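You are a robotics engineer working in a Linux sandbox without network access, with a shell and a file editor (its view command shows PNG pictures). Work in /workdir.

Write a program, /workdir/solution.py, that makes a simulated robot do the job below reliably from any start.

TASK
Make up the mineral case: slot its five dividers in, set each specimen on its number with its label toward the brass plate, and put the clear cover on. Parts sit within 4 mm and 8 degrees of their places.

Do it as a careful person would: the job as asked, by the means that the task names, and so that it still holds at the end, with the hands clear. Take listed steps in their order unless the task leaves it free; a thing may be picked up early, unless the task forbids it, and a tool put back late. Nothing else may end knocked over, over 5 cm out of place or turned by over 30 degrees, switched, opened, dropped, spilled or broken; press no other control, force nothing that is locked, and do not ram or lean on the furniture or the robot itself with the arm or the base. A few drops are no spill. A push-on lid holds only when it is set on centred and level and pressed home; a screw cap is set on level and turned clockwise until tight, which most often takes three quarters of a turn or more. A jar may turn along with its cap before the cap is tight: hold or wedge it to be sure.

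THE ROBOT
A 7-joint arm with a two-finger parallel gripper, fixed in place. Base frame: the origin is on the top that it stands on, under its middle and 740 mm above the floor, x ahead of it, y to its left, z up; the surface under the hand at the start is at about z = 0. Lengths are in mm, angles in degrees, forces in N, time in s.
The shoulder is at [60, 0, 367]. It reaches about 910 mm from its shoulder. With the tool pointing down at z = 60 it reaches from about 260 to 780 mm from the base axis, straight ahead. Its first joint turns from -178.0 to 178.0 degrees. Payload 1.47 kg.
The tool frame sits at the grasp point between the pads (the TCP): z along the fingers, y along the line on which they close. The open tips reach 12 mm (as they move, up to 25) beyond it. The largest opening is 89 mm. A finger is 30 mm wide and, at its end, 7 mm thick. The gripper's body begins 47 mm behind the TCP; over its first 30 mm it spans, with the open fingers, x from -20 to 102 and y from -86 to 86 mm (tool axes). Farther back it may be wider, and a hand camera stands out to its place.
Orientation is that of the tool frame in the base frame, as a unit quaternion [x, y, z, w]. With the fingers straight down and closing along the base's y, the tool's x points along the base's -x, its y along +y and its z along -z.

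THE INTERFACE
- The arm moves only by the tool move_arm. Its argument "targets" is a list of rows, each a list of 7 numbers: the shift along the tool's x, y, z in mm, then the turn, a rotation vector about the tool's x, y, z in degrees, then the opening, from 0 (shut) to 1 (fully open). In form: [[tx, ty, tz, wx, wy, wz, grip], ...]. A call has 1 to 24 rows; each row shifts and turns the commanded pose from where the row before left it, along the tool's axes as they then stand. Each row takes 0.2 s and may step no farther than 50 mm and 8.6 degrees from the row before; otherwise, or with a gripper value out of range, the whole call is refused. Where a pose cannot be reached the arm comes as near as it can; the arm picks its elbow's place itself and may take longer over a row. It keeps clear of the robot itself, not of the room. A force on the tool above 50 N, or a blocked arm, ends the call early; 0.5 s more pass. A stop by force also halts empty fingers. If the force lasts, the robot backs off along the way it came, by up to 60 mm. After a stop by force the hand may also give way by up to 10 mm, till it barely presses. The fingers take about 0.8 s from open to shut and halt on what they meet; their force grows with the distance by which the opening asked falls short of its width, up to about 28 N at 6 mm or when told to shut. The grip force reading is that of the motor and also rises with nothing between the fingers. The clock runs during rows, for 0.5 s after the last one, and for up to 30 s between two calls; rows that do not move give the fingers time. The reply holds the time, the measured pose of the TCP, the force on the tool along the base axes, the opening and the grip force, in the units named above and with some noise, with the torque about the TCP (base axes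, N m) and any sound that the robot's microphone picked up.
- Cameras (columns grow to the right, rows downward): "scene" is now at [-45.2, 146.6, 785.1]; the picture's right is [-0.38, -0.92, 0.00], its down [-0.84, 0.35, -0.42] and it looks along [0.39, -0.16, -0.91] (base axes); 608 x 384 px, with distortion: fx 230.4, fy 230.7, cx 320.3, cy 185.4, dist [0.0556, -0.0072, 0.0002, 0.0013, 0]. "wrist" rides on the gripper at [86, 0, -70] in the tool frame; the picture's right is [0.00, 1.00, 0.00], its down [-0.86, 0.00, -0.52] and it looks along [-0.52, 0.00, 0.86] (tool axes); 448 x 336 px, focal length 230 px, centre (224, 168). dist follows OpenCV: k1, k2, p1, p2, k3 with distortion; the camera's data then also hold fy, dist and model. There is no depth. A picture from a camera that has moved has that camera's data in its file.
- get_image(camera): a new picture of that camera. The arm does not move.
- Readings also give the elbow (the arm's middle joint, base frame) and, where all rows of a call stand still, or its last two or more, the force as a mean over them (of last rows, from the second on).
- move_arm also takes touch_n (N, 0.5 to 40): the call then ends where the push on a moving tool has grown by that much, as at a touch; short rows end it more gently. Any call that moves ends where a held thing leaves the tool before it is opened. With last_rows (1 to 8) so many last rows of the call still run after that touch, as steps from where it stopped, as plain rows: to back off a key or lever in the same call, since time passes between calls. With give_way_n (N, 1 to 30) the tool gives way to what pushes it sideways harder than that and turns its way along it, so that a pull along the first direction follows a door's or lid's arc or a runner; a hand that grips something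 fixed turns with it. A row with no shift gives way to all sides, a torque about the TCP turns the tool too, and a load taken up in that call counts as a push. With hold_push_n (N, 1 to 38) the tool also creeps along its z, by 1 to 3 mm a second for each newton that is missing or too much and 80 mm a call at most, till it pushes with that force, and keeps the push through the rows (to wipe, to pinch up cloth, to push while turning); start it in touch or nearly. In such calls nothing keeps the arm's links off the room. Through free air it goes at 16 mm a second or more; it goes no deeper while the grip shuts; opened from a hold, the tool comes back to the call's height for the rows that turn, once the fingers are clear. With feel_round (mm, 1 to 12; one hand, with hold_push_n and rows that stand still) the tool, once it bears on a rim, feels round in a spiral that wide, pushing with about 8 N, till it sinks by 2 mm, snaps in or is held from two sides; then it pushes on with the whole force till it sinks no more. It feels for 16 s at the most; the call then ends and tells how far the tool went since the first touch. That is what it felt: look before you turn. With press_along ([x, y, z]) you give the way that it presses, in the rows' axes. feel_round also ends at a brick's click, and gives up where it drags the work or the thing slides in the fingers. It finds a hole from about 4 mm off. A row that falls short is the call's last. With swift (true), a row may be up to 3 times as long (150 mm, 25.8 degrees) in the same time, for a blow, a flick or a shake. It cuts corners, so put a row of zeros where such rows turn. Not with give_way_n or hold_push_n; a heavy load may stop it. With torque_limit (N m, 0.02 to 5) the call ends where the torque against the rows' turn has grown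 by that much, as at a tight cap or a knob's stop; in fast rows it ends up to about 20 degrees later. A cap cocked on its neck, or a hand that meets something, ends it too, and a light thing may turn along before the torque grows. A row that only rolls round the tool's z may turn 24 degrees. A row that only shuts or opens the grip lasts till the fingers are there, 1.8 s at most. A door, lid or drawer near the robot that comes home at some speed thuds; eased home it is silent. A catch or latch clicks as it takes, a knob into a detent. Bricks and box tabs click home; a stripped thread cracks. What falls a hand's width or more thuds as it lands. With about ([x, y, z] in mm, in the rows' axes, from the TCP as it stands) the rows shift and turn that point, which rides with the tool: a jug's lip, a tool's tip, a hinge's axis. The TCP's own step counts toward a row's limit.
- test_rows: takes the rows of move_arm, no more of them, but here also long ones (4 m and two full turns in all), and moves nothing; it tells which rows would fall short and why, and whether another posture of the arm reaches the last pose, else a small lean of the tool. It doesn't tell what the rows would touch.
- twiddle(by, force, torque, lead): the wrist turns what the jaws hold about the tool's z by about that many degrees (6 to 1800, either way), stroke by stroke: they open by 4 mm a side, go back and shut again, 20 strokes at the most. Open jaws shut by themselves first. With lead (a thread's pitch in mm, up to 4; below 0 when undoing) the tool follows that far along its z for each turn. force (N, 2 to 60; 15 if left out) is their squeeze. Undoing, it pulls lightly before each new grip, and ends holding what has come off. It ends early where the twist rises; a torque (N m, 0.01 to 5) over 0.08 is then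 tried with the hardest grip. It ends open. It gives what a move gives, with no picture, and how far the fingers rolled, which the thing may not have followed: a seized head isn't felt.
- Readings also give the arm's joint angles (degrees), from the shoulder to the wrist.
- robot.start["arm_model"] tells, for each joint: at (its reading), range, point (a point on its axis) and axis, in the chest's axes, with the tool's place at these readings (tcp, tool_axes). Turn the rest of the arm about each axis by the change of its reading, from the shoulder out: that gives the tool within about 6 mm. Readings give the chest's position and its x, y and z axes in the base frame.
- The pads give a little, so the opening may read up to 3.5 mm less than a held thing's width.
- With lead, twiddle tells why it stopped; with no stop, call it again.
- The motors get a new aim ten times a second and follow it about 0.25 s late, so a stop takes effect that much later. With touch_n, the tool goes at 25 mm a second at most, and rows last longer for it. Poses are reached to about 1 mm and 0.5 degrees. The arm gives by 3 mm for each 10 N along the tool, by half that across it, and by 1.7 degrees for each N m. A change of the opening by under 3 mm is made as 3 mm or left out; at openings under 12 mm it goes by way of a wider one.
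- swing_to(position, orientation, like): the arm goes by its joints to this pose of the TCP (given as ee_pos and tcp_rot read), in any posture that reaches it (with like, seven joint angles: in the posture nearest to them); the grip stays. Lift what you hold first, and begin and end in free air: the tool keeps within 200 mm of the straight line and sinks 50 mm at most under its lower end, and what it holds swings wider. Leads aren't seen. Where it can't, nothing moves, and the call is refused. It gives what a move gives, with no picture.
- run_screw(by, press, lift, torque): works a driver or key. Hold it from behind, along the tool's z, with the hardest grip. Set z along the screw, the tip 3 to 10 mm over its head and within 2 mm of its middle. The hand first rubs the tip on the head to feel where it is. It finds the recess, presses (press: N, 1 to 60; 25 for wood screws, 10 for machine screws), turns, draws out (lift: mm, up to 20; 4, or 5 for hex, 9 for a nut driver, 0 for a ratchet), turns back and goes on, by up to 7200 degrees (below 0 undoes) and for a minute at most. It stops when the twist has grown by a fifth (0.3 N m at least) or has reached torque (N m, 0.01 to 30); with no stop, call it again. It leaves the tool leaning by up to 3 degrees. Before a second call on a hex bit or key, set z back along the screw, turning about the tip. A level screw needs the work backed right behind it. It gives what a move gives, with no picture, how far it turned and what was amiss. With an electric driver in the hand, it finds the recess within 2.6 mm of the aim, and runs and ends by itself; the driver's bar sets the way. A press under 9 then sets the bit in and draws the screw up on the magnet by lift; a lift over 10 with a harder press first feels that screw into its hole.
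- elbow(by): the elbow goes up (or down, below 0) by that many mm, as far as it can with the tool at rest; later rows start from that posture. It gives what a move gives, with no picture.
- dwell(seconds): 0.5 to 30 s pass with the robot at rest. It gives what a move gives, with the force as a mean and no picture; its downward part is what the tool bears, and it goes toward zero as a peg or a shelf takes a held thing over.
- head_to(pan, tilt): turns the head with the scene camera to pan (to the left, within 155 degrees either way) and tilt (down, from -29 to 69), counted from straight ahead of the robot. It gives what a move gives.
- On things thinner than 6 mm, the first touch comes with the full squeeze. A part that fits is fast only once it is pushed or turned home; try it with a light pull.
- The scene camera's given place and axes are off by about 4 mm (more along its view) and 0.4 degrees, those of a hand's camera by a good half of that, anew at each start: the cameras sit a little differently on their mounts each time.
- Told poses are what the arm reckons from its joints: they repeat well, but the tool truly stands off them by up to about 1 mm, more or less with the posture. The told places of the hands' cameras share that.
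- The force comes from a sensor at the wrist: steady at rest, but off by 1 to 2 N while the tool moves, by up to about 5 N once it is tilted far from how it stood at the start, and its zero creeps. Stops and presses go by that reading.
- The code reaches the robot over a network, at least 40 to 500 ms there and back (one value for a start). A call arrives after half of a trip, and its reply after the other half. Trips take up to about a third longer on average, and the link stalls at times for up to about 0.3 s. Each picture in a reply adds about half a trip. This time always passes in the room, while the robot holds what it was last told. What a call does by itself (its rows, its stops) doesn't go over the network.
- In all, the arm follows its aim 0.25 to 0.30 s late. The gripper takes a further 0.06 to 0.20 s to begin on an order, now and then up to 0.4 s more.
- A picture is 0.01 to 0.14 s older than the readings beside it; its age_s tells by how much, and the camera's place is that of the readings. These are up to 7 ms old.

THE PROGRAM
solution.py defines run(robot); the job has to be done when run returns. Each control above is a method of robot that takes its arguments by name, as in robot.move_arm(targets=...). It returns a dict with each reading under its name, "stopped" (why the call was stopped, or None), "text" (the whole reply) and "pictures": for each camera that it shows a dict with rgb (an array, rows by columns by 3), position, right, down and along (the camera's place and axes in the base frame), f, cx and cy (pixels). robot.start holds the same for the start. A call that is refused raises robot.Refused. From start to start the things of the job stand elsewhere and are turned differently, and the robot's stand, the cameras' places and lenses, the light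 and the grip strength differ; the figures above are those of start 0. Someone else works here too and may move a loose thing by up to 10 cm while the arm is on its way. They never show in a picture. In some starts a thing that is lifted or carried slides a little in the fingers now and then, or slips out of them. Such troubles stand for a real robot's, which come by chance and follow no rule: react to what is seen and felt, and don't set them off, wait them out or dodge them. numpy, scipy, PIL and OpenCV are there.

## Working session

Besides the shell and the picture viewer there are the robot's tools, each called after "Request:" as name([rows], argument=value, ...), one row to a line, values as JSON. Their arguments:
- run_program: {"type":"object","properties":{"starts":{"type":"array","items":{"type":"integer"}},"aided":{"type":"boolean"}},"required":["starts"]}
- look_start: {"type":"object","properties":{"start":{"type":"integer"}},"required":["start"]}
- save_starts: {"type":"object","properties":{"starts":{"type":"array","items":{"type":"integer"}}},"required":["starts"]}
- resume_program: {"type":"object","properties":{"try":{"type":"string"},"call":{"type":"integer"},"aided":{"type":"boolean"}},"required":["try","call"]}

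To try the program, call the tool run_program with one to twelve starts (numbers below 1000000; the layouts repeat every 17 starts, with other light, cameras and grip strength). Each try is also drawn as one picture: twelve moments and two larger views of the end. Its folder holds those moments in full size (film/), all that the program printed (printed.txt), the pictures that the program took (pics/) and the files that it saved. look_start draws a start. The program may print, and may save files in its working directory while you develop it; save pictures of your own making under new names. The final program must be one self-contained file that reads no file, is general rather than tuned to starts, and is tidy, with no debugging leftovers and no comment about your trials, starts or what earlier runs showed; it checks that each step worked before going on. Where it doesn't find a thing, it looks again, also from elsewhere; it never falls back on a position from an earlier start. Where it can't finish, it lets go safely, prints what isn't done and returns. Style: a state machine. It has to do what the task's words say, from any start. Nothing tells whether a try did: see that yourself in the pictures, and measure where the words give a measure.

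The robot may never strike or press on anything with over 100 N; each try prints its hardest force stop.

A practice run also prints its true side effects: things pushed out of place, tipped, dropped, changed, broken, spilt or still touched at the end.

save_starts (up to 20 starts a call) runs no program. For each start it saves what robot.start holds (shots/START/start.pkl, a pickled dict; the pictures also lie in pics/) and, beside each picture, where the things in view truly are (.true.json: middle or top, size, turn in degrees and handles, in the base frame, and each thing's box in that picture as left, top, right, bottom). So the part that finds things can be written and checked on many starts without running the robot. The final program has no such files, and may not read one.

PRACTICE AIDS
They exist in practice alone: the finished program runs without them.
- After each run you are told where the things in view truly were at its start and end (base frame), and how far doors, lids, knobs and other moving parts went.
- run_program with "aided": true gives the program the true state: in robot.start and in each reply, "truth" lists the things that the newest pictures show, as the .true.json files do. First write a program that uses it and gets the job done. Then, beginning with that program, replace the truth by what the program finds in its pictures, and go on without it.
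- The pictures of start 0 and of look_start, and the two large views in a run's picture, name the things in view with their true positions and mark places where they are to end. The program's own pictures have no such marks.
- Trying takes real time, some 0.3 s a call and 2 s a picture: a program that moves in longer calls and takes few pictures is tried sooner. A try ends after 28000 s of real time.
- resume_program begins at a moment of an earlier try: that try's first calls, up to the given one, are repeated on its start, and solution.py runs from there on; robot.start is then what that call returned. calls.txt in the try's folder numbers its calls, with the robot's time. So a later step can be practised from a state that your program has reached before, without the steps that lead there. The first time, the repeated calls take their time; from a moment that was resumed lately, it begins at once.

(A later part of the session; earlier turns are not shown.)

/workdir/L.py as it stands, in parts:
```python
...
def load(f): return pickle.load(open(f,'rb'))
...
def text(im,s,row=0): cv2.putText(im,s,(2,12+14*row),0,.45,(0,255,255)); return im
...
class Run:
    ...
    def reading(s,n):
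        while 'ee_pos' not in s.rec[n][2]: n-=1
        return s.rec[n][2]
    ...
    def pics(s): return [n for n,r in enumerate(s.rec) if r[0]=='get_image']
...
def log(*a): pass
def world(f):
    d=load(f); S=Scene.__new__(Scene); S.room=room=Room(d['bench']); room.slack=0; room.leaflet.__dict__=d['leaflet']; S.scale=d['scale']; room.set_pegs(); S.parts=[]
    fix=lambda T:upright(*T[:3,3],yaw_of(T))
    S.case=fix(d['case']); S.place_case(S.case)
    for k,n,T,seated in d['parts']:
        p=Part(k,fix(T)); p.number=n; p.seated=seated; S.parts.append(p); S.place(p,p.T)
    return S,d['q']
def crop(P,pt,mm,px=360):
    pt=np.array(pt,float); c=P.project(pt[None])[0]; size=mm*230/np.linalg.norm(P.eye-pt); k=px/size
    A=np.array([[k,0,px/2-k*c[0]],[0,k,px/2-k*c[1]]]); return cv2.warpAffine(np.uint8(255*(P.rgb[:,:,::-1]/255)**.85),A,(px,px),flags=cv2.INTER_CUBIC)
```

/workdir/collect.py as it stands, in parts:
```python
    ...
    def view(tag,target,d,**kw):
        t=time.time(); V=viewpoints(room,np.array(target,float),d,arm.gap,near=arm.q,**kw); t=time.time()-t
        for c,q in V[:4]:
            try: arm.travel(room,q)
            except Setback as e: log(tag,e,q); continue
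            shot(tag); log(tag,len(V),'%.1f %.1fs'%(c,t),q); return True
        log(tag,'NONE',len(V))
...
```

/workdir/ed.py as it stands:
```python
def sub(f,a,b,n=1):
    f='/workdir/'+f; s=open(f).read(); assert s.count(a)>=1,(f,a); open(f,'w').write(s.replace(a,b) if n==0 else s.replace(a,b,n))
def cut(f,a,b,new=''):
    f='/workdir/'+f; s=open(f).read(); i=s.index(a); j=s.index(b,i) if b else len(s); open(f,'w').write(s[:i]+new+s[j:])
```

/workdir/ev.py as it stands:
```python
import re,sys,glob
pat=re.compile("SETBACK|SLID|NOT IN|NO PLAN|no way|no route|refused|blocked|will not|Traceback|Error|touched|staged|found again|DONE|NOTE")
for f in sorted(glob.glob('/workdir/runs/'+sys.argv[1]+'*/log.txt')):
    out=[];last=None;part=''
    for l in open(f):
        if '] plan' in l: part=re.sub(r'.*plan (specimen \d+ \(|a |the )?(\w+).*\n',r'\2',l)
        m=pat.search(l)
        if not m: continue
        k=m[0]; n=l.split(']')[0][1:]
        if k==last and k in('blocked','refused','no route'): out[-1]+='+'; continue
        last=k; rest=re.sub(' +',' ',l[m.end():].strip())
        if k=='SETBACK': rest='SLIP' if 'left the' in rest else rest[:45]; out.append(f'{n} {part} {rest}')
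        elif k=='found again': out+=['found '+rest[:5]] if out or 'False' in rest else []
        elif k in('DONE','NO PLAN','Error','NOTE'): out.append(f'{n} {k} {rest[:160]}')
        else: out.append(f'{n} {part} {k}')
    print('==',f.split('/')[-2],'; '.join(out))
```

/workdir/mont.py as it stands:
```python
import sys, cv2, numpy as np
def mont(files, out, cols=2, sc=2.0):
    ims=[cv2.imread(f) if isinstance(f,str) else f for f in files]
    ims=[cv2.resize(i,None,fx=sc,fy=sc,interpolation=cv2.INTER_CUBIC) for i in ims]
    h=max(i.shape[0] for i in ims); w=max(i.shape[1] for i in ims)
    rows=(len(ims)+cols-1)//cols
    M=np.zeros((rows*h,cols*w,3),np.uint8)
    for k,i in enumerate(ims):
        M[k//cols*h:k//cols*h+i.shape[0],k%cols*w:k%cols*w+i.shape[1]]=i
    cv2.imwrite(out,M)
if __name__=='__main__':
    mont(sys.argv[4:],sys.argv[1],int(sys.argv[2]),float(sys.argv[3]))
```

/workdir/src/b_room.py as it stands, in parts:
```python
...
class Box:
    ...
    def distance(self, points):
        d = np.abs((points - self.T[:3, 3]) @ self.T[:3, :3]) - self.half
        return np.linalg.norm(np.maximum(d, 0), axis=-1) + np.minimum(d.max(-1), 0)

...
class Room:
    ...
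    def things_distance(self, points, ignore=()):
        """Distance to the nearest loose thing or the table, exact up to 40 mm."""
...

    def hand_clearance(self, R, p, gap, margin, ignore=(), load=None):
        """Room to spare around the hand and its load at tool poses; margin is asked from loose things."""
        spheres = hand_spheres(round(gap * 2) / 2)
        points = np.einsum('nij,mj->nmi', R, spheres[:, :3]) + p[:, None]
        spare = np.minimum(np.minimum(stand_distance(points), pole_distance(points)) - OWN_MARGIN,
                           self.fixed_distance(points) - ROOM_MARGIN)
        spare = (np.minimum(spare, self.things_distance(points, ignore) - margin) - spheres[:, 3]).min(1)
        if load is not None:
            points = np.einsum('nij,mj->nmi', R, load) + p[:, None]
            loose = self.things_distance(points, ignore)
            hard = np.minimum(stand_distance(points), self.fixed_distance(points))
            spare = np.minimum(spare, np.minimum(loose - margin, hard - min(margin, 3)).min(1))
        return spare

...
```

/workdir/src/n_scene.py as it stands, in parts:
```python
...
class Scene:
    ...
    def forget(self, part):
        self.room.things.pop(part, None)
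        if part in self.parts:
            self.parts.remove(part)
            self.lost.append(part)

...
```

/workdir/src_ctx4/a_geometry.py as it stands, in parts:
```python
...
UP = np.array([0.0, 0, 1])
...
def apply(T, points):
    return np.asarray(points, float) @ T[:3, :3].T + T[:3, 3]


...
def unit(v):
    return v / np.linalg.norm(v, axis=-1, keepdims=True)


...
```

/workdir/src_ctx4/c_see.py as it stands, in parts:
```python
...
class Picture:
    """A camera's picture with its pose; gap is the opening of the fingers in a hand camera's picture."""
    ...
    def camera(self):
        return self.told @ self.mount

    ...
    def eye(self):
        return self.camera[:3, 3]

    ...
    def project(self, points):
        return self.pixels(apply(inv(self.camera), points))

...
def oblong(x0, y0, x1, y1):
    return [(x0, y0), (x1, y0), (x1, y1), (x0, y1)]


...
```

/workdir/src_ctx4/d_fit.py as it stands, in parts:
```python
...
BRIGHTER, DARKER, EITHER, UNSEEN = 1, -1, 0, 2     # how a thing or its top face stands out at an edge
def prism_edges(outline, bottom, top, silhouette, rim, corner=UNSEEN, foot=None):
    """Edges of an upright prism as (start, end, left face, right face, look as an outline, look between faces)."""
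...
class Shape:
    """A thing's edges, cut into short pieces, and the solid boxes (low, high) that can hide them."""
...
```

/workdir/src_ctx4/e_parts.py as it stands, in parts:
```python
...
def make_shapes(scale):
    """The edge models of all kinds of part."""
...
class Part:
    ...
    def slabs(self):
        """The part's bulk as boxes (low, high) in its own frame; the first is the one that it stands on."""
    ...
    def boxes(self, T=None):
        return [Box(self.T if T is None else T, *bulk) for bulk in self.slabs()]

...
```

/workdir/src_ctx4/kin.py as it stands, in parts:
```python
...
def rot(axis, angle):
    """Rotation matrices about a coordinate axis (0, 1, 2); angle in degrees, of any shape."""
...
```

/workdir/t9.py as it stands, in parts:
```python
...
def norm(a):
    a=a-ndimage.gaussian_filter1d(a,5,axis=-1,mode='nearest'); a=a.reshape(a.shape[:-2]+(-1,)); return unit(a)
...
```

Request:
run_program(starts=[139,140,154,155,168], aided=true)

```text
start 139: the program ran to its end; ended at 708 s after 454 calls; force stops 0; side effects: none; picture: runs/030_start139/film.png
truly, at the start (base frame, mm): mineral case middle [267.0, 138.0, 3.0], turned -101.0 degrees; short divider middle [433.0, 280.0, 3.0], turned -42.0 degrees; short divider middle [445.0, 91.0, 3.0], turned -14.0 degrees; short divider middle [481.0, 157.0, 3.0], turned -26.0 degrees; short divider middle [425.0, -63.0, 3.0], turned -13.0 degrees; long divider middle [367.0, 111.0, 3.0], turned -102.0 degrees; talc specimen middle [323.0, -94.0, 12.0], turned 119.0 degrees; gypsum specimen middle [507.0, 583.0, 12.0], turned 155.0 degrees; fluorite specimen middle [543.0, 292.0, 10.0], turned 113.0 degrees; apatite specimen middle [271.0, 384.0, 12.0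], turned -4.0 degrees; feldspar specimen middle [249.0, -57.0, 12.0], turned -116.0 degrees; quartz specimen middle [165.0, 349.0, 13.0], turned -11.0 degrees; topaz specimen middle [349.0, 457.0, 12.0], turned 95.0 degrees; corundum specimen middle [522.0, 217.0, 11.0], turned 19.0 degrees; diamond specimen middle [492.0, 429.0, 10.0], turned 105.0 degrees; case cover middle [369.0, -297.0, 26.0], turned -113.0 degrees
truly, at the end (base frame, mm): mineral case middle [303.0, 145.0, 3.0], turned -103.0 degrees; short divider middle [315.0, 167.0, 8.0], turned -13.0 degrees; short divider middle [293.0, 74.0, 8.0], turned -13.0 degrees; short divider middle [304.0, 121.0, 8.0], turned -13.0 degrees; short divider middle [325.0, 213.0, 9.0], turned -13.0 degrees; long divider middle [310.0, 144.0, 8.0], turned -103.0 degrees; gypsum specimen middle [340.0, 137.0, 22.0], turned -72.0 degrees; fluorite specimen middle [534.0, 302.0, 10.0], turned -78.0 degrees; apatite specimen middle [361.0, 234.0, 33.0], turned 106.0 degrees; feldspar specimen middle [309.0, 241.0, 18.0], turned -103.0 degrees; quartz specimen middle [297.0, 196.0, 19.0], turned -104.0 degrees; topaz specimen middle [286.0, 149.0, 18.0], turned -103.0 degrees; corundum specimen middle [276.0, 103.0, 17.0], turned -102.0 degrees; diamond specimen middle [266.0, 57.0, 16.0], turned -102.0 degrees; case cover middle [369.0, -297.0, 26.0], turned -113.0 degrees; mineral leaflet middle [633.0, 35.0, 119.0], turned -103.0 degrees
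Not done: specimens (1 not in place), cover (1 not in place)

start 140: the program ran to its end; ended at 743 s after 440 calls; force stops 0; side effects: none; picture: runs/030_start140/film.png
truly, at the start (base frame, mm): mineral case middle [274.0, -149.0, 1.0], turned 176.0 degrees; short divider middle [466.0, -301.0, 1.0], turned -96.0 degrees; short divider middle [321.0, -372.0, 1.0], turned -95.0 degrees; short divider middle [288.0, -371.0, 1.0], turned -82.0 degrees; short divider middle [228.0, -371.0, 1.0], turned -82.0 degrees; long divider middle [307.0, -289.0, 1.0], turned -172.0 degrees; talc specimen middle [44.0, -184.0, 10.0], turned 30.0 degrees; gypsum specimen middle [455.0, -52.0, 10.0], turned 120.0 degrees; calcite specimen middle [-28.0, -260.0, 9.0], turned 58.0 degrees; fluorite specimen middle [633.0, -391.0, 9.0], turned -78.0 degrees; apatite specimen middle [513.0, 24.0, 10.0], turned -169.0 degrees; feldspar specimen middle [-187.0, -204.0, 10.0], turned 165.0 degrees; quartz specimen middle [713.0, -445.0, 11.0], turned 5.0 degrees; topaz specimen middle [530.0, -182.0, 11.0], turned -56.0 degrees; corundum specimen middle [547.0, -351.0, 10.0], turned -28.0 degrees; diamond specimen middle [737.0, -230.0, 9.0], turned -95.0 degrees
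truly, at the end (base frame, mm): mineral case middle [311.0, -141.0, 1.0], turned 178.0 degrees; short divider middle [383.0, -149.0, 7.0], turned -92.0 degrees; short divider middle [334.0, -148.0, 7.0], turned -92.0 degrees; short divider middle [287.0, -146.0, 7.0], turned -92.0 degrees; short divider middle [239.0, -145.0, 7.0], turned 88.0 degrees; long divider middle [310.0, -147.0, 7.0], turned 178.0 degrees; talc specimen middle [429.0, -226.0, 8.0], turned -17.0 degrees; gypsum specimen middle [618.0, -125.0, 8.0], turned 17.0 degrees; calcite specimen middle [363.0, -122.0, 29.0], turned 122.0 degrees; fluorite specimen middle [262.0, -170.0, 15.0], turned 178.0 degrees; apatite specimen middle [214.0, -168.0, 16.0], turned 178.0 degrees; feldspar specimen middle [352.0, -186.0, 25.0], turned 5.0 degrees; quartz specimen middle [713.0, -445.0, 11.0], turned 5.0 degrees; topaz specimen middle [311.0, -123.0, 17.0], turned 178.0 degrees; corundum specimen middle [263.0, -123.0, 16.0], turned 178.0 degrees; diamond specimen middle [215.0, -121.0, 15.0], turned 178.0 degrees
Not done: specimens (1 not in place), cover (1 not in place)

start 154: the program ran to its end; ended at 756 s after 443 calls; force stops 0; side effects: none; picture: runs/030_start154/film.png
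truly, at the start (base frame, mm): mineral case middle [257.0, -208.0, 2.0], turned -89.0 degrees; short divider middle [420.0, -83.0, 2.0], turned -15.0 degrees; short divider middle [432.0, -183.0, 2.0], turned 1.0 degrees; short divider middle [424.0, -261.0, 2.0], turned -2.0 degrees; short divider middle [435.0, -303.0, 2.0], turned 1.0 degrees; long divider middle [355.0, -215.0, 2.0], turned -89.0 degrees; talc specimen middle [168.0, -421.0, 11.0], turned -14.0 degrees; gypsum specimen middle [371.0, 131.0, 11.0], turned 92.0 degrees; calcite specimen middle [173.0, -570.0, 10.0], turned -110.0 degrees; fluorite specimen middle [341.0, 322.0, 10.0], turned 69.0 degrees; apatite specimen middle [200.0, 17.0, 11.0], turned 176.0 degrees; feldspar specimen middle [393.0, -376.0, 11.0], turned 83.0 degrees; quartz specimen middle [382.0, 25.0, 12.0], turned 62.0 degrees; topaz specimen middle [416.0, 238.0, 12.0], turned 140.0 degrees; corundum specimen middle [300.0, 1.0, 11.0], turned -78.0 degrees; diamond specimen middle [517.0, 71.0, 9.0], turned -5.0 degrees
truly, at the end (base frame, mm): mineral case middle [257.0, -207.0, 2.0], turned -89.0 degrees; short divider middle [261.0, -135.0, 8.0], turned -179.0 degrees; short divider middle [262.0, -183.0, 8.0], turned 1.0 degrees; short divider middle [263.0, -231.0, 8.0], turned 1.0 degrees; short divider middle [264.0, -279.0, 8.0], turned 1.0 degrees; long divider middle [262.0, -207.0, 8.0], turned -89.0 degrees; talc specimen middle [286.0, -112.0, 17.0], turned -90.0 degrees; gypsum specimen middle [287.0, -158.0, 17.0], turned -89.0 degrees; calcite specimen middle [218.0, -565.0, 12.0], turned -78.0 degrees; fluorite specimen middle [173.0, -141.0, 10.0], turned -129.0 degrees; apatite specimen middle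 [126.0, -287.0, 7.0], turned -53.0 degrees; feldspar specimen middle [237.0, -112.0, 17.0], turned -89.0 degrees; quartz specimen middle [237.0, -158.0, 18.0], turned -89.0 degrees; topaz specimen middle [239.0, -207.0, 18.0], turned -88.0 degrees; corundum specimen middle [269.0, -176.0, 37.0], turned -30.0 degrees; diamond specimen middle [284.0, -223.0, 33.0], turned -146.0 degrees

start 155: the program ran to its end; ended at 813 s after 543 calls; force stops 0; side effects: none; picture: runs/030_start155/film.png
truly, at the start (base frame, mm): mineral case middle [211.0, 354.0, 8.0], turned -86.0 degrees; short divider middle [390.0, 343.0, 8.0], turned 1.0 degrees; short divider middle [400.0, 399.0, 8.0], turned 7.0 degrees; short divider middle [403.0, 290.0, 8.0], turned -1.0 degrees; short divider middle [410.0, 202.0, 8.0], turned -4.0 degrees; long divider middle [309.0, 343.0, 8.0], turned -91.0 degrees; talc specimen middle [374.0, 143.0, 17.0], turned -90.0 degrees; gypsum specimen middle [503.0, 551.0, 17.0], turned -13.0 degrees; calcite specimen middle [253.0, -93.0, 16.0], turned 178.0 degrees; fluorite specimen middle [251.0, 544.0, 16.0], turned -149.0 degrees; apatite specimen middle [85.0, 740.0, 17.0], turned -131.0 degrees; feldspar specimen middle [171.0, 118.0, 17.0], turned -77.0 degrees; quartz specimen middle [233.0, 638.0, 18.0], turned -7.0 degrees; topaz specimen middle [326.0, 666.0, 18.0], turned -56.0 degrees; corundum specimen middle [187.0, 783.0, 17.0], turned -84.0 degrees; diamond specimen middle [407.0, 484.0, 16.0], turned -170.0 degrees
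truly, at the end (base frame, mm): mineral case middle [210.0, 355.0, 8.0], turned -86.0 degrees; short divider middle [222.0, 284.0, 14.0], turned 4.0 degrees; short divider middle [215.0, 379.0, 14.0], turned 4.0 degrees; short divider middle [218.0, 331.0, 14.0], turned 4.0 degrees; short divider middle [212.0, 427.0, 14.0], turned 4.0 degrees; long divider middle [217.0, 356.0, 14.0], turned -86.0 degrees; talc specimen middle [14.0, 321.0, 17.0], turned 145.0 degrees; gypsum specimen middle [215.0, 201.0, 21.0], turned -175.0 degrees; calcite specimen middle [184.0, 449.0, 35.0], turned -82.0 degrees; fluorite specimen middle [243.0, 309.0, 22.0], turned -86.0 degrees; apatite specimen middle [247.0, 260.0, 23.0], turned -86.0 degrees; feldspar specimen middle [249.0, 358.0, 37.0], turned 18.0 degrees; quartz specimen middle [198.0, 610.0, 18.0], turned -74.0 degrees; topaz specimen middle [193.0, 354.0, 24.0], turned -85.0 degrees; corundum specimen middle [194.0, 306.0, 23.0], turned -86.0 degrees; diamond specimen middle [199.0, 259.0, 22.0], turned -86.0 degrees

start 168: the program ran to its end; ended at 1268 s after 594 calls; force stops 3, the hardest at 50 N; side effects: none; picture: runs/030_start168/film.png
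truly, at the start (base frame, mm): mineral case middle [377.0, 165.0, 2.0], turned 161.0 degrees; short divider middle [559.0, -29.0, 2.0], turned -31.0 degrees; short divider middle [593.0, 32.0, 2.0], turned -18.0 degrees; short divider middle [507.0, -76.0, 2.0], turned -60.0 degrees; short divider middle [412.0, -173.0, 2.0], turned -56.0 degrees; long divider middle [442.0, -24.0, 2.0], turned -130.0 degrees; gypsum specimen middle [655.0, 262.0, 11.0], turned -37.0 degrees; calcite specimen middle [307.0, -158.0, 10.0], turned 123.0 degrees; fluorite specimen middle [292.0, -6.0, 10.0], turned -40.0 degrees; apatite specimen middle [621.0, 189.0, 11.0], turned 83.0 degrees; quartz specimen middle [765.0, 335.0, 12.0], turned -33.0 degrees; topaz specimen middle [547.0, 268.0, 12.0], turned -163.0 degrees; corundum specimen middle [646.0, 68.0, 11.0], turned 142.0 degrees; diamond specimen middle [749.0, 185.0, 10.0], turned -89.0 degrees; case cover middle [319.0, -318.0, 26.0], turned 140.0 degrees
truly, at the end (base frame, mm): mineral case middle [375.0, 162.0, 2.0], turned 162.0 degrees; short divider middle [559.0, -29.0, 2.0], turned -31.0 degrees; short divider middle [593.0, 32.0, 2.0], turned -18.0 degrees; short divider middle [507.0, -76.0, 2.0], turned -60.0 degrees; short divider middle [412.0, -173.0, 2.0], turned -56.0 degrees; long divider middle [442.0, -24.0, 2.0], turned -130.0 degrees; gypsum specimen middle [655.0, 262.0, 11.0], turned -37.0 degrees; apatite specimen middle [621.0, 189.0, 11.0], turned 83.0 degrees; quartz specimen middle [765.0, 335.0, 12.0], turned -33.0 degrees; topaz specimen middle [547.0, 268.0, 12.0], turned -163.0 degrees; corundum specimen middle [646.0, 68.0, 11.0], turned 142.0 degrees; diamond specimen middle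 [749.0, 185.0, 10.0], turned -89.0 degrees; case cover middle [319.0, -318.0, 26.0], turned 140.0 degrees
Not done: short dividers (4 not in place), long divider (1 not in place), specimens (10 not in place), cover (1 not in place)
```

```bash
cd /workdir && grep -h "DROP\|SETBACK" runs/030_start1[345]*/log.txt | cut -c1-160; head -30 runs/030_start168/log.txt | cut -c1-200; grep -c . runs/030_start168/log.txt;  python3 ev.py 030_start168 | fold -w 220 | head -6
```

```text
[315] DROP 299 307 315 specimen 5 case [336.0, 241.0, 5.0] [322.0, 229.0, 33.0] 108.00 7
[349] DROP 332 341 349 specimen 2 topple [479.0, 267.0, 5.0] [534.0, 302.0, 10.0] -78.00 0
[383] DROP 367 375 383 specimen 9 case [242.0, 35.0, 5.0] [277.0, 21.0, 29.0] -120.00 0
[416] DROP 399 407 416 specimen 15 case [249.0, 115.0, 5.0] [304.0, 131.0, 23.0] -72.00 117
[305] DROP 289 297 305 specimen 8 case [301.0, -158.0, 4.0] [323.0, -134.0, 30.0] 119.00 47
[339] DROP 322 331 339 specimen 2 topple [527.0, -58.0, 4.0] [618.0, -125.0, 8.0] 17.00 116
[371] DROP 354 362 371 specimen 9 case [315.0, -181.0, 4.0] [315.0, -194.0, 26.0] -3.00 93
[401] DROP 385 393 401 specimen 7 case [326.0, -178.0, 4.0] [404.0, -231.0, 8.0] 15.00 114
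[419] SETBACK the case has not come along [ 295.4 -204.6   80. ]
[290] DROP 274 282 290 specimen 15 case [271.0, -178.0, 5.0] [268.0, -174.0, 33.0] -35.00 116
[321] DROP 305 313 321 specimen 3 topple [264.0, -442.0, 5.0] [218.0, -565.0, 12.0] -78.00 104
[354] DROP 337 345 354 specimen 9 case [240.0, -139.0, 5.0] [174.0, -141.0, 10.0] -129.00 147
[387] DROP 371 379 387 specimen 6 case [289.0, -161.0, 5.0] [283.0, -223.0, 33.0] -145.00 0
[418] DROP 402 410 418 specimen 4 topple [140.0, -370.0, 5.0] [126.0, -287.0, 7.0] -53.00 123
[441] DROP 433 441 441 cover 10 case [235.0, -226.0, 5.0] [0, 0, 0] 0 0
[392] DROP 375 383 392 specimen 8 case [156.0, 447.0, 11.0] [184.0, 449.0, 35.0] -81.00 36
[424] DROP 407 416 424 specimen 2 topple [257.0, 567.0, 11.0] [198.0, 610.0, 18.0] -74.00 0
[455] DROP 439 447 455 specimen 6 case [239.0, 307.0, 11.0] [226.0, 250.0, 50.0] -97.00 38
[486] DROP 470 478 486 specimen 14 case [229.0, 354.0, 11.0] [251.0, 361.0, 36.0] 9.00 76
[517] DROP 501 509 517 specimen 7 topple [9.0, 320.0, 11.0] [14.0, 321.0, 17.0] 145.00 110
[541] DROP 533 541 541 cover 9 case [186.0, 262.0, 11.0] [0, 0, 0] 0 0
[0] STATE survey_room 
[2] leaflet 0.69 388 [-60.2 172.1] 0.71 -60
[7] leaflet 0.51 396 [-76.8 179.2] 0.89 -72
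[7] STATE survey_case 
[17] SETBACK the numbers in the case are not clear [394.1 112.8 302.8]
[17] STATE recover 
[18] STATE survey_case 
[26] leaflet 0.69 396 [-73.4 179.4] 0.92 -72
[26] cal [ 0.8 -1.8 -7.6] [374.9 159.7  -7.9] 161.75 1.0005
[26] STATE search 
[47] rejected specimen [604.9 191.8  -7.8]
[56] rejected specimen [302.5   5.6  -7.8]
[66] rejected specimen [285.8  -7.5  -7.8]
[70] overview 470 [ 259.4 -350.8    4.2] ['specimen', 'cover', 'short']
[84] overview 470 [831.3 237.2   4.2] ['specimen', 'short']
[90] overview 470 [537.8 509.    4.2] ['short']
[94]   found again True a short divider [400.4 228.3  -7.8] [-192.6  196.3   -0.8   -0.4    0.     0. ]
[94] STATE feel_table 
[98] felt -6.80 seen -7.85 [ 0.5 -0.2  0.8] 18.00
[99] leaflet 0.70 396 [-73.  179.4] 0.92 -72
[99] cal [ 0.8 -1.5 -8.7] [374.8 159.8  -6.9] 161.64 1.0012
[99]   a long divider [443.1 -23.   -6.9] -129.80 1 [1.1 1.  0.1 0.2 0.  0. ]
[99]   specimen 3 (calcite) [ 307.7 -158.1   -6.9] 123.50 1 [ 0.7 -0.1  0.1  0.5  0.   0. ]
[99]   specimen 9 (corundum) [646.7  69.1  -6.9] 142.50 1 [0.7 1.1 0.1 0.5 0.  0. ]
[99]   specimen 10 (diamond) [749.5 185.7  -6.9] -88.90 1 [0.5 0.7 0.1 0.1 0.  0. ]
[99]   specimen 2 (gypsum) [655.4 263.2  -6.9] -36.70 1 [0.4 1.2 0.6 0.3 0.  0. ]
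[99]   specimen 8 (topaz) [547.3 269.   -6.9] -162.70 1 [0.3 1.  0.1 0.3 0.  0. ]
[99]   a short divider [507.4 -75.   -6.9] -60.30 1 [ 0.4  1.   0.1 -0.3  0.   0. ]
[99]   a short divider [ 412.7 -172.5   -6.9] -55.50 1 [0.7 0.5 0.1 0.5 0.  0. ]
[99]   specimen 1 (talc) [  31.5 -234.8   -6.9] 129.10 1 [ 0.5 -0.8  0.6  0.1  0.   0. ]
442
== 030_start168 17  the numbers in the case are not clear [394.1 ; found True ; 104 short touched; 104 short the fingers met something [395.5 230. 29.4]; found True ; 121 short touched; 121 short the fingers met somethin
g [395.9 230.4 29. ]; found True ; 138 short touched; 138 short the fingers met something [396.6 230.2 29.4]; found True ; 157 short the fingers have not shut on it [395.6 230.3 ; found True ; 175 short touched; 175 shor
t the fingers met something [395.9 229.6 29.1]; found True ; 192 short touched; 192 short the fingers met something [394.8 230.8 29.1]; found True ; 209 short touched; 209 short the fingers met something [395.2 230.2 29.
 ]; found True ; 226 short touched; 226 short the fingers met something [394.8 229.9 29.1]; found True ; 243 short touched; 243 short the fingers met something [396. 230.2 29.3]; found True ; 260 short touched; 260 short
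 the fingers met something [395.3 230.4 29.1]; found True ; 277 short touched; 277 short the fingers met something [395.9 229.9 29.3]; found True ; 294 short touched; 294 short the fingers met something [394.6 230.1 29.2
]; found True ; 311 short touched; 311 short the fingers met something [396.1 230.7 28.9]; found True ; 328 short touched; 328 short the fingers met something [395.2 230.2 29.2]; found True ; 345 short touched; 345 short
```

View /workdir/runs/030_start168/film.png

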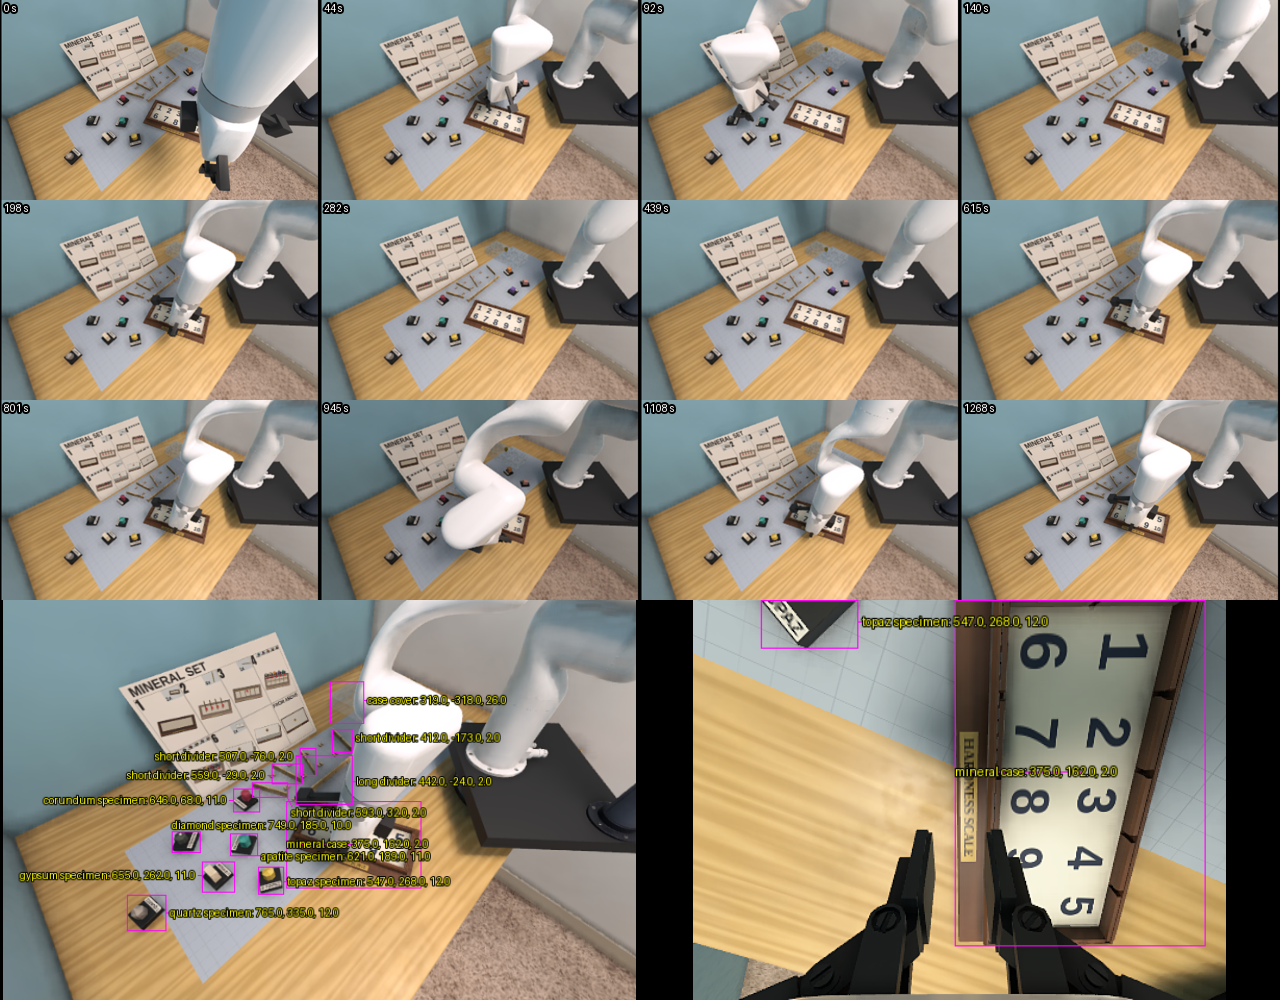

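```bash
cd /workdir && cat > src/h_stray.py <<'EOF'


# ---------------------------------------------------------------- finding a part that has fallen, in any pose

EDGE_BINS = 12


def edge_maps(picture):
    """For each of several directions, how clearly an edge of that direction runs through or beside each pixel."""
    smooth = cv2.GaussianBlur(np.log(picture.rgb + 25), (0, 0), 0.8)
    dx, dy = (cv2.Sobel(smooth, cv2.CV_32F, *order) / 8 for order in ((1, 0), (0, 1)))
    doubled = ((dy - 1j * dx) ** 2).mean(2)
    size = np.sqrt(np.abs(doubled))
    strength = size / np.hypot(size, 0.03) * (size / (cv2.dilate(size, np.ones((3, 3))) + 1e-6)) ** 2
    maps = [strength * np.maximum(np.cos(np.angle(doubled) - 2 * np.pi * k / EDGE_BINS), 0) ** 5 for k in range(EDGE_BINS)]
    maps = np.stack([cv2.GaussianBlur(cv2.dilate(np.float32(image), np.ones((2, 2))), (0, 0), 0.6) for image in maps])
    return np.pad((maps - 0.3) * picture.free, ((0, 0), (1, 1), (1, 1)))


def edge_support(picture, maps, middle, half):
    """How well a picture bears out short pieces of edge: above zero where it does, zero where they are out of view."""
    a, b = picture.project(middle - half), picture.project(middle + half)
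    column, row = np.moveaxis(np.clip((a + b) / 2 + 2, 0, np.array(maps.shape[:0:-1]) - 1).astype(int), -1, 0)
    slant = np.arctan2(b[..., 1] - a[..., 1], b[..., 0] - a[..., 0])
    return maps[np.rint(slant / np.pi * EDGE_BINS).astype(int) % EDGE_BINS, row, column]


def lines_in_space(pictures, maps, room, target, reach, lengths):
    """Straight edges near a point on which the pictures agree, as pairs of ends."""
    heights, found = room.table + np.arange(0, 66, 1.5), []
    for picture in pictures:
        data, segments = picture.data, []
        for channel in (55 * picture.log.mean(2) - 70, 128 + 110 * (picture.log[..., 1] - picture.log[..., 2])):
            lines = cv2.createLineSegmentDetector().detect(np.uint8(np.clip(channel, 0, 255)))[0]
            segments += [] if lines is None else list(lines.reshape(-1, 2, 2))
        for segment in segments:
            rays = np.c_[(segment + 0.5 - (data['cx'], data['cy'])) / data['f'], np.ones(2)] @ picture.camera[:3, :3].T
            if rays[:, 2].max() > -0.2:
                continue
            a, b = picture.eye + rays[:, None] * ((heights - picture.eye[2]) / rays[:, 2:])[..., None]
            if np.linalg.norm((a[8] + b[8]) / 2 - target) > reach or not lengths[0] < np.linalg.norm(a[8] - b[8]) < 1.3 * lengths[1]:
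                continue
            a, b = (ends.reshape(-1, 3) for ends in np.broadcast_arrays(a[:, None], b))
            length = np.linalg.norm(b - a, axis=1)
            likely = (length < lengths[1]) & (np.abs(b - a)[:, 2] < 0.7 * length)
            a, b = a[likely], b[likely]
            if len(a):
                middle, half = np.linspace(0.9 * a + 0.1 * b, 0.1 * a + 0.9 * b, 6), (b - a) / 12
                support = sum(np.maximum(edge_support(other, its_maps, middle, half).mean(0), 0)
                              for other, its_maps in zip(pictures, maps) if other is not picture)
                best = np.argmax(support)
                if support[best] > 0.55:
                    found.append((a[best], b[best]))
    return found


def poses_on_line(a, b, low, high):
    """The poses of a box in which one of its edges along x lies on a line, flush with either end of it."""
    poses, rolls = [], rot(0, np.arange(0, 360, 200 / np.linalg.norm((high - low)[1:])))
    for start, end in ((a, b), (b, a)):
        x = unit(end - start)
        y = unit(np.cross(UP, x))
        R = np.stack([x, y, np.cross(x, y)], 1) @ rolls
        for point, corner in ((start, low), (end, (high[0], *low[1:]))):
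            T = np.tile(np.eye(4), (len(R), 1, 1))
            T[:, :3, :3], T[:, :3, 3] = R, point - R @ corner
            poses.append(T)
    return np.concatenate(poses)


def can_rest(room, part, poses):
    """In which of these poses a part lies on something and in nothing."""
    low, high = np.array(part.slabs()[0])
    grid = np.stack(np.meshgrid(*(np.linspace(a, b, int((b - a) / 12) + 2) for a, b in zip(low + 1, high - 1))), -1)
    points = grid.reshape(-1, 3) @ poses[:, :3, :3].transpose(0, 2, 1) + poses[:, None, :3, 3]
    solid = np.min([points[..., 2] - room.table + 1.5] + [box.distance(points) for box in room.solids(part, points)], axis=0)
    return ((solid < -0.2).mean(1) < 0.15) & (room.things_distance(points, (part, 'unknown')).min(1) < 6)


def stray_poses(room, part, pictures, target, reach):
    """Rough poses near a point at which the pictures may show the box that a part stands on, best first."""
    low, high = np.array(part.slabs()[0])
    shape = Shape(prism_edges(oblong(*low[:2], *high[:2]), low[2], high[2], EITHER, EITHER), (), (high - low).sum() / 12)
    maps = [edge_maps(picture) for picture in pictures]
    length, found = high[0] - low[0], []
    for line in lines_in_space(pictures, maps, room, target, reach, (min(0.35 * length, 35), length + 8)):
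        poses = poses_on_line(*line, low, high)
        R = poses[:, :3, :3].transpose(0, 2, 1)
        middle = shape.middle @ R + poses[:, None, :3, 3]
        above = middle[..., 2].min(1) > room.table - 3
        poses, R, middle, score = poses[above], R[above], middle[above], 0
        for picture, its_maps in zip(pictures, maps):
            left, right = ((((picture.eye - middle) * (face @ R)).sum(-1) > 0) for face in (shape.left, shape.right))
            support = edge_support(picture, its_maps, middle, shape.half @ R)
            score = score + np.where(left & right, 0.3 * support, (left | right) * support).sum(1)
        found += [(score[k], poses[k]) for k in np.argsort(-score)[:2]]
    return sorted(found, key=lambda option: -option[0])
EOF
python3 - <<'EOF'
from ed import *
sub('src/b_room.py',"""    def hand_clearance(self""",'''    def solids(self, part, points):
        """The boxes near these points that other things fill entirely."""
        first, last = points.reshape(-1, 3).min(0), points.reshape(-1, 3).max(0)
        return [box for name, boxes in self.things.items() if name not in (part, 'unknown')
                for box in (boxes if name == 'case' else boxes[:1]) if (box.low < last).all() and (box.high > first).all()]

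    def hand_clearance(self''')
EOF
cat > D.py <<'EOF'
from L import *
import ast,os
def drops():
    if os.path.exists('/tmp/drops.pkl'): return load('/tmp/drops.pkl')
    out=[]
    for d in sorted(glob.glob('runs/029_*')+glob.glob('runs/030_*')):
        R=Run(d[5:])
        for m in re.finditer(r'DROP (\d+) (\d+) (\d+) (\w+) (\d+) (\w+) (\[.*?\]) (\[.*?\]) (\S+) (\d+)',R.log):
            n0,n1,n2=map(int,m.groups()[:3]); raw=lambda a,b:[(R.rec[n][2]['pictures']['wrist'],R.mount,R.reading(n)['finger_gap']) for n in R.pics() if a<n<=b]
            out.append(dict(name=d[5:]+'@%d'%n0,state=R.d+'/state%04d.pkl'%n0,kind=m[4],idx=int(m[5]),where=m[6],target=np.array(ast.literal_eval(m[7])),centre=np.array(ast.literal_eval(m[8])),yaw=float(m[9]),tilt=int(m[10]),far=raw(n0,n1),near=raw(n1,n2)))
    pickle.dump(out,open('/tmp/drops.pkl','wb')); return out
def setup(D):
    S,q=world(D['state']); S.shapes=make_shapes(S.scale); S.lost=[]; p=S.parts[D['idx']]; S.forget(p)
    return S,p,[Picture(*r) for r in D['far']],[Picture(*r) for r in D['near']]
def centre(p,T): return apply(T,(0,0,p.slabs()[-1][1][2]/2))
EOF
cat > t37.py <<'EOF'
from D import *
for i,D in enumerate(drops()):
    if D['kind']=='cover' or i%2!=int(sys.argv[1]): continue
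    S,p,far,near=setup(D); t0=time.time()
    H=stray_poses(S.room,p,far,D['target'],190); t1=time.time()
    H=[h for h in H if can_rest(S.room,p,h[1][None])[0]]
    lo,hi=np.array(p.slabs()[0]); mid=(lo+hi)/2; kept=[]
    for s,T in H:
        if all(np.linalg.norm(apply(T,mid)-apply(K,mid))>8 for _,K in kept): kept.append((s,T))
    def ok(T):
        c=apply(T,mid); off=p.slabs()[-1][1][2]/2-mid[2]
        return any(np.linalg.norm(c+sg*off*T[:3,2]-D['centre'])<(7 if p.kind!='long' else 14) and abs(np.degrees(np.arccos(sg*T[2,2]))-D['tilt'])<22 for sg in (1,-1))
    rank=next((k for k,(s,T) in enumerate(kept) if ok(T)),None)
    print(i,D['name'],D['kind'],D['where'],D['tilt'],'off %.0f'%np.linalg.norm(D['centre']-D['target']),'n',len(H),'rank',rank,np.array([s for s,_ in kept[:4]]).round(),'%.0fs %.0fs'%(t1-t0,time.time()-t1),flush=True)
EOF
python3 -c "
from D import *
print(len(drops()))"; export OMP_NUM_THREADS=1; python3 t37.py 0 > /tmp/a.txt & python3 t37.py 1 > /tmp/b.txt; wait; sort -n /tmp/a.txt /tmp/b.txt
```

```text
54
0 029_start137@92 short case 82 off 51 n 205 rank 6 [37. 35. 34. 34.] 2s 0s
1 029_start137@122 short pegs 71 off 56 n 130 rank 0 [45. 32. 31. 28.] 2s 0s
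2 029_start137@152 short bench 0 off 64 n 157 rank 0 [45. 38. 36. 31.] 1s 0s
3 029_start137@182 long pegs 116 off 100 n 207 rank 1 [37. 36. 35. 33.] 2s 0s
4 029_start137@214 specimen topple 113 off 139 n 210 rank 1 [27. 24.  9.  7.] 2s 0s
5 029_start137@247 specimen topple 0 off 163 n 142 rank 0 [25. 10.  7.  6.] 2s 0s
6 029_start137@279 specimen pegs 0 off 86 n 650 rank 0 [32. 26. 21. 15.] 4s 1s
7 029_start137@320 specimen topple 127 off 33 n 173 rank 0 [43. 42. 11. 11.] 2s 0s
8 029_start138@109 short case 91 off 55 n 36 rank 0 [32. 27. 25. 23.] 1s 0s
9 029_start138@139 short pegs 90 off 42 n 82 rank 0 [50. 40. 37. 35.] 1s 0s
10 029_start138@169 short bench 0 off 98 n 65 rank 0 [33. 33. 24. 24.] 1s 0s
11 029_start138@199 long pegs 90 off 50 n 165 rank 0 [39. 31. 29. 28.] 1s 0s
12 029_start138@233 specimen topple 0 off 41 n 194 rank 0 [36. 15. 15. 13.] 2s 0s
13 029_start138@265 specimen topple 116 off 56 n 82 rank 0 [38. 10.  9.  8.] 1s 0s
14 029_start138@297 specimen pegs 0 off 21 n 270 rank 0 [31. 13. 13.  9.] 2s 0s
15 029_start138@328 specimen topple 114 off 100 n 139 rank 0 [39. 11.  7.  7.] 1s 0s
16 029_start141@90 short case 81 off 32 n 96 rank 0 [34. 32. 29. 28.] 2s 0s
17 029_start141@120 short pegs 90 off 28 n 112 rank 0 [41. 36. 35. 35.] 1s 0s
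18 029_start141@150 short bench 90 off 34 n 54 rank 0 [44. 26. 26. 26.] 1s 0s
19 029_start141@181 long bench 0 off 98 n 116 rank 1 [41. 34. 34. 28.] 1s 0s
20 029_start141@235 specimen topple 0 off 92 n 220 rank 0 [30. 11. 10.  9.] 1s 0s
21 029_start141@267 specimen topple 127 off 64 n 142 rank 0 [38.  9.  6.  6.] 1s 0s
22 029_start141@298 specimen pegs 10 off 36 n 208 rank 0 [24. 14. 12. 11.] 2s 0s
23 029_start141@349 specimen topple 127 off 130 n 154 rank 0 [24.  7.  6.  5.] 1s 0s
24 029_start145@88 short case 90 off 42 n 48 rank 16 [35. 34. 28. 28.] 1s 0s
25 029_start145@118 short pegs 91 off 57 n 67 rank 1 [36. 35. 34. 31.] 1s 0s
26 029_start151@98 short case 91 off 54 n 74 rank 1 [34. 34. 29. 28.] 1s 0s
27 029_start151@128 short pegs 90 off 47 n 104 rank 0 [46. 38. 34. 33.] 1s 0s
28 029_start151@158 short bench 90 off 11 n 49 rank 0 [42. 19. 18. 16.] 1s 0s
29 029_start151@190 long bench 90 off 90 n 80 rank 0 [37. 27. 27. 23.] 0s 0s
30 029_start151@221 specimen topple 116 off 13 n 331 rank 0 [38. 11. 10.  8.] 3s 0s
31 029_start151@254 specimen topple 0 off 79 n 391 rank 0 [40. 15. 13. 13.] 2s 0s
32 029_start151@284 specimen pegs 6 off 29 n 381 rank 1 [40. 28.  8.  8.] 2s 0s
33 029_start151@318 specimen topple 0 off 91 n 165 rank 0 [35. 13. 12. 11.] 1s 0s
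34 030_start139@299 specimen case 7 off 34 n 310 rank 11 [24. 22. 21. 20.] 4s 1s
35 030_start139@332 specimen topple 0 off 65 n 126 rank 0 [27. 13. 11. 10.] 1s 0s
36 030_start139@367 specimen case 0 off 45 n 486 rank 14 [29. 29. 27. 19.] 4s 1s
37 030_start139@399 specimen case 117 off 60 n 415 rank 26 [21. 21. 20. 20.] 5s 1s
38 030_start140@289 specimen case 47 off 42 n 433 rank 11 [33. 29. 28. 26.] 6s 1s
39 030_start140@322 specimen topple 116 off 113 n 87 rank 0 [44. 15. 11.  8.] 1s 0s
40 030_start140@354 specimen case 93 off 26 n 401 rank 20 [30. 28. 25. 24.] 5s 1s
41 030_start140@385 specimen case 114 off 94 n 477 rank 0 [29. 26. 25. 23.] 5s 1s
42 030_start154@274 specimen case 116 off 28 n 465 rank 39 [31. 27. 27. 27.] 4s 1s
43 030_start154@305 specimen topple 104 off 132 n 141 rank 0 [22. 21. 19. 15.] 2s 0s
44 030_start154@337 specimen case 147 off 66 n 403 rank 0 [31. 21. 20. 19.] 5s 1s
45 030_start154@371 specimen case 0 off 68 n 419 rank 9 [29. 21. 20. 19.] 4s 1s
46 030_start154@402 specimen topple 123 off 84 n 165 rank 0 [33. 21. 21. 19.] 2s 0s
48 030_start155@375 specimen case 36 off 37 n 488 rank 6 [32. 25. 23. 20.] 4s 1s
49 030_start155@407 specimen topple 0 off 73 n 191 rank 0 [34. 19. 18. 17.] 2s 0s
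50 030_start155@439 specimen case 38 off 70 n 549 rank 5 [32. 29. 29. 26.] 6s 1s
51 030_start155@470 specimen case 76 off 34 n 577 rank 5 [26. 26. 24. 23.] 6s 1s
52 030_start155@501 specimen topple 110 off 8 n 126 rank 0 [40. 17. 15. 12.] 2s 0s
```

```bash
cd /workdir && cat > t38.py <<'EOF'
from D import *
DD=drops(); ims=[]
for i in map(int,sys.argv[1:]):
    D=DD[i]; S,p,far,near=setup(D)
    for P in (near or far)[:2]: ims.append(text(crop(P,D['centre'] if near else D['target'],{'cover':380,'long':280}.get(p.kind,130),240),str(i)))
mont(ims,'view/a.png',6,1)
EOF
python3 t38.py 0 24 26 34 36 37 38 40 42 45 50 51 47 53 44
```

```text
(no output)
```

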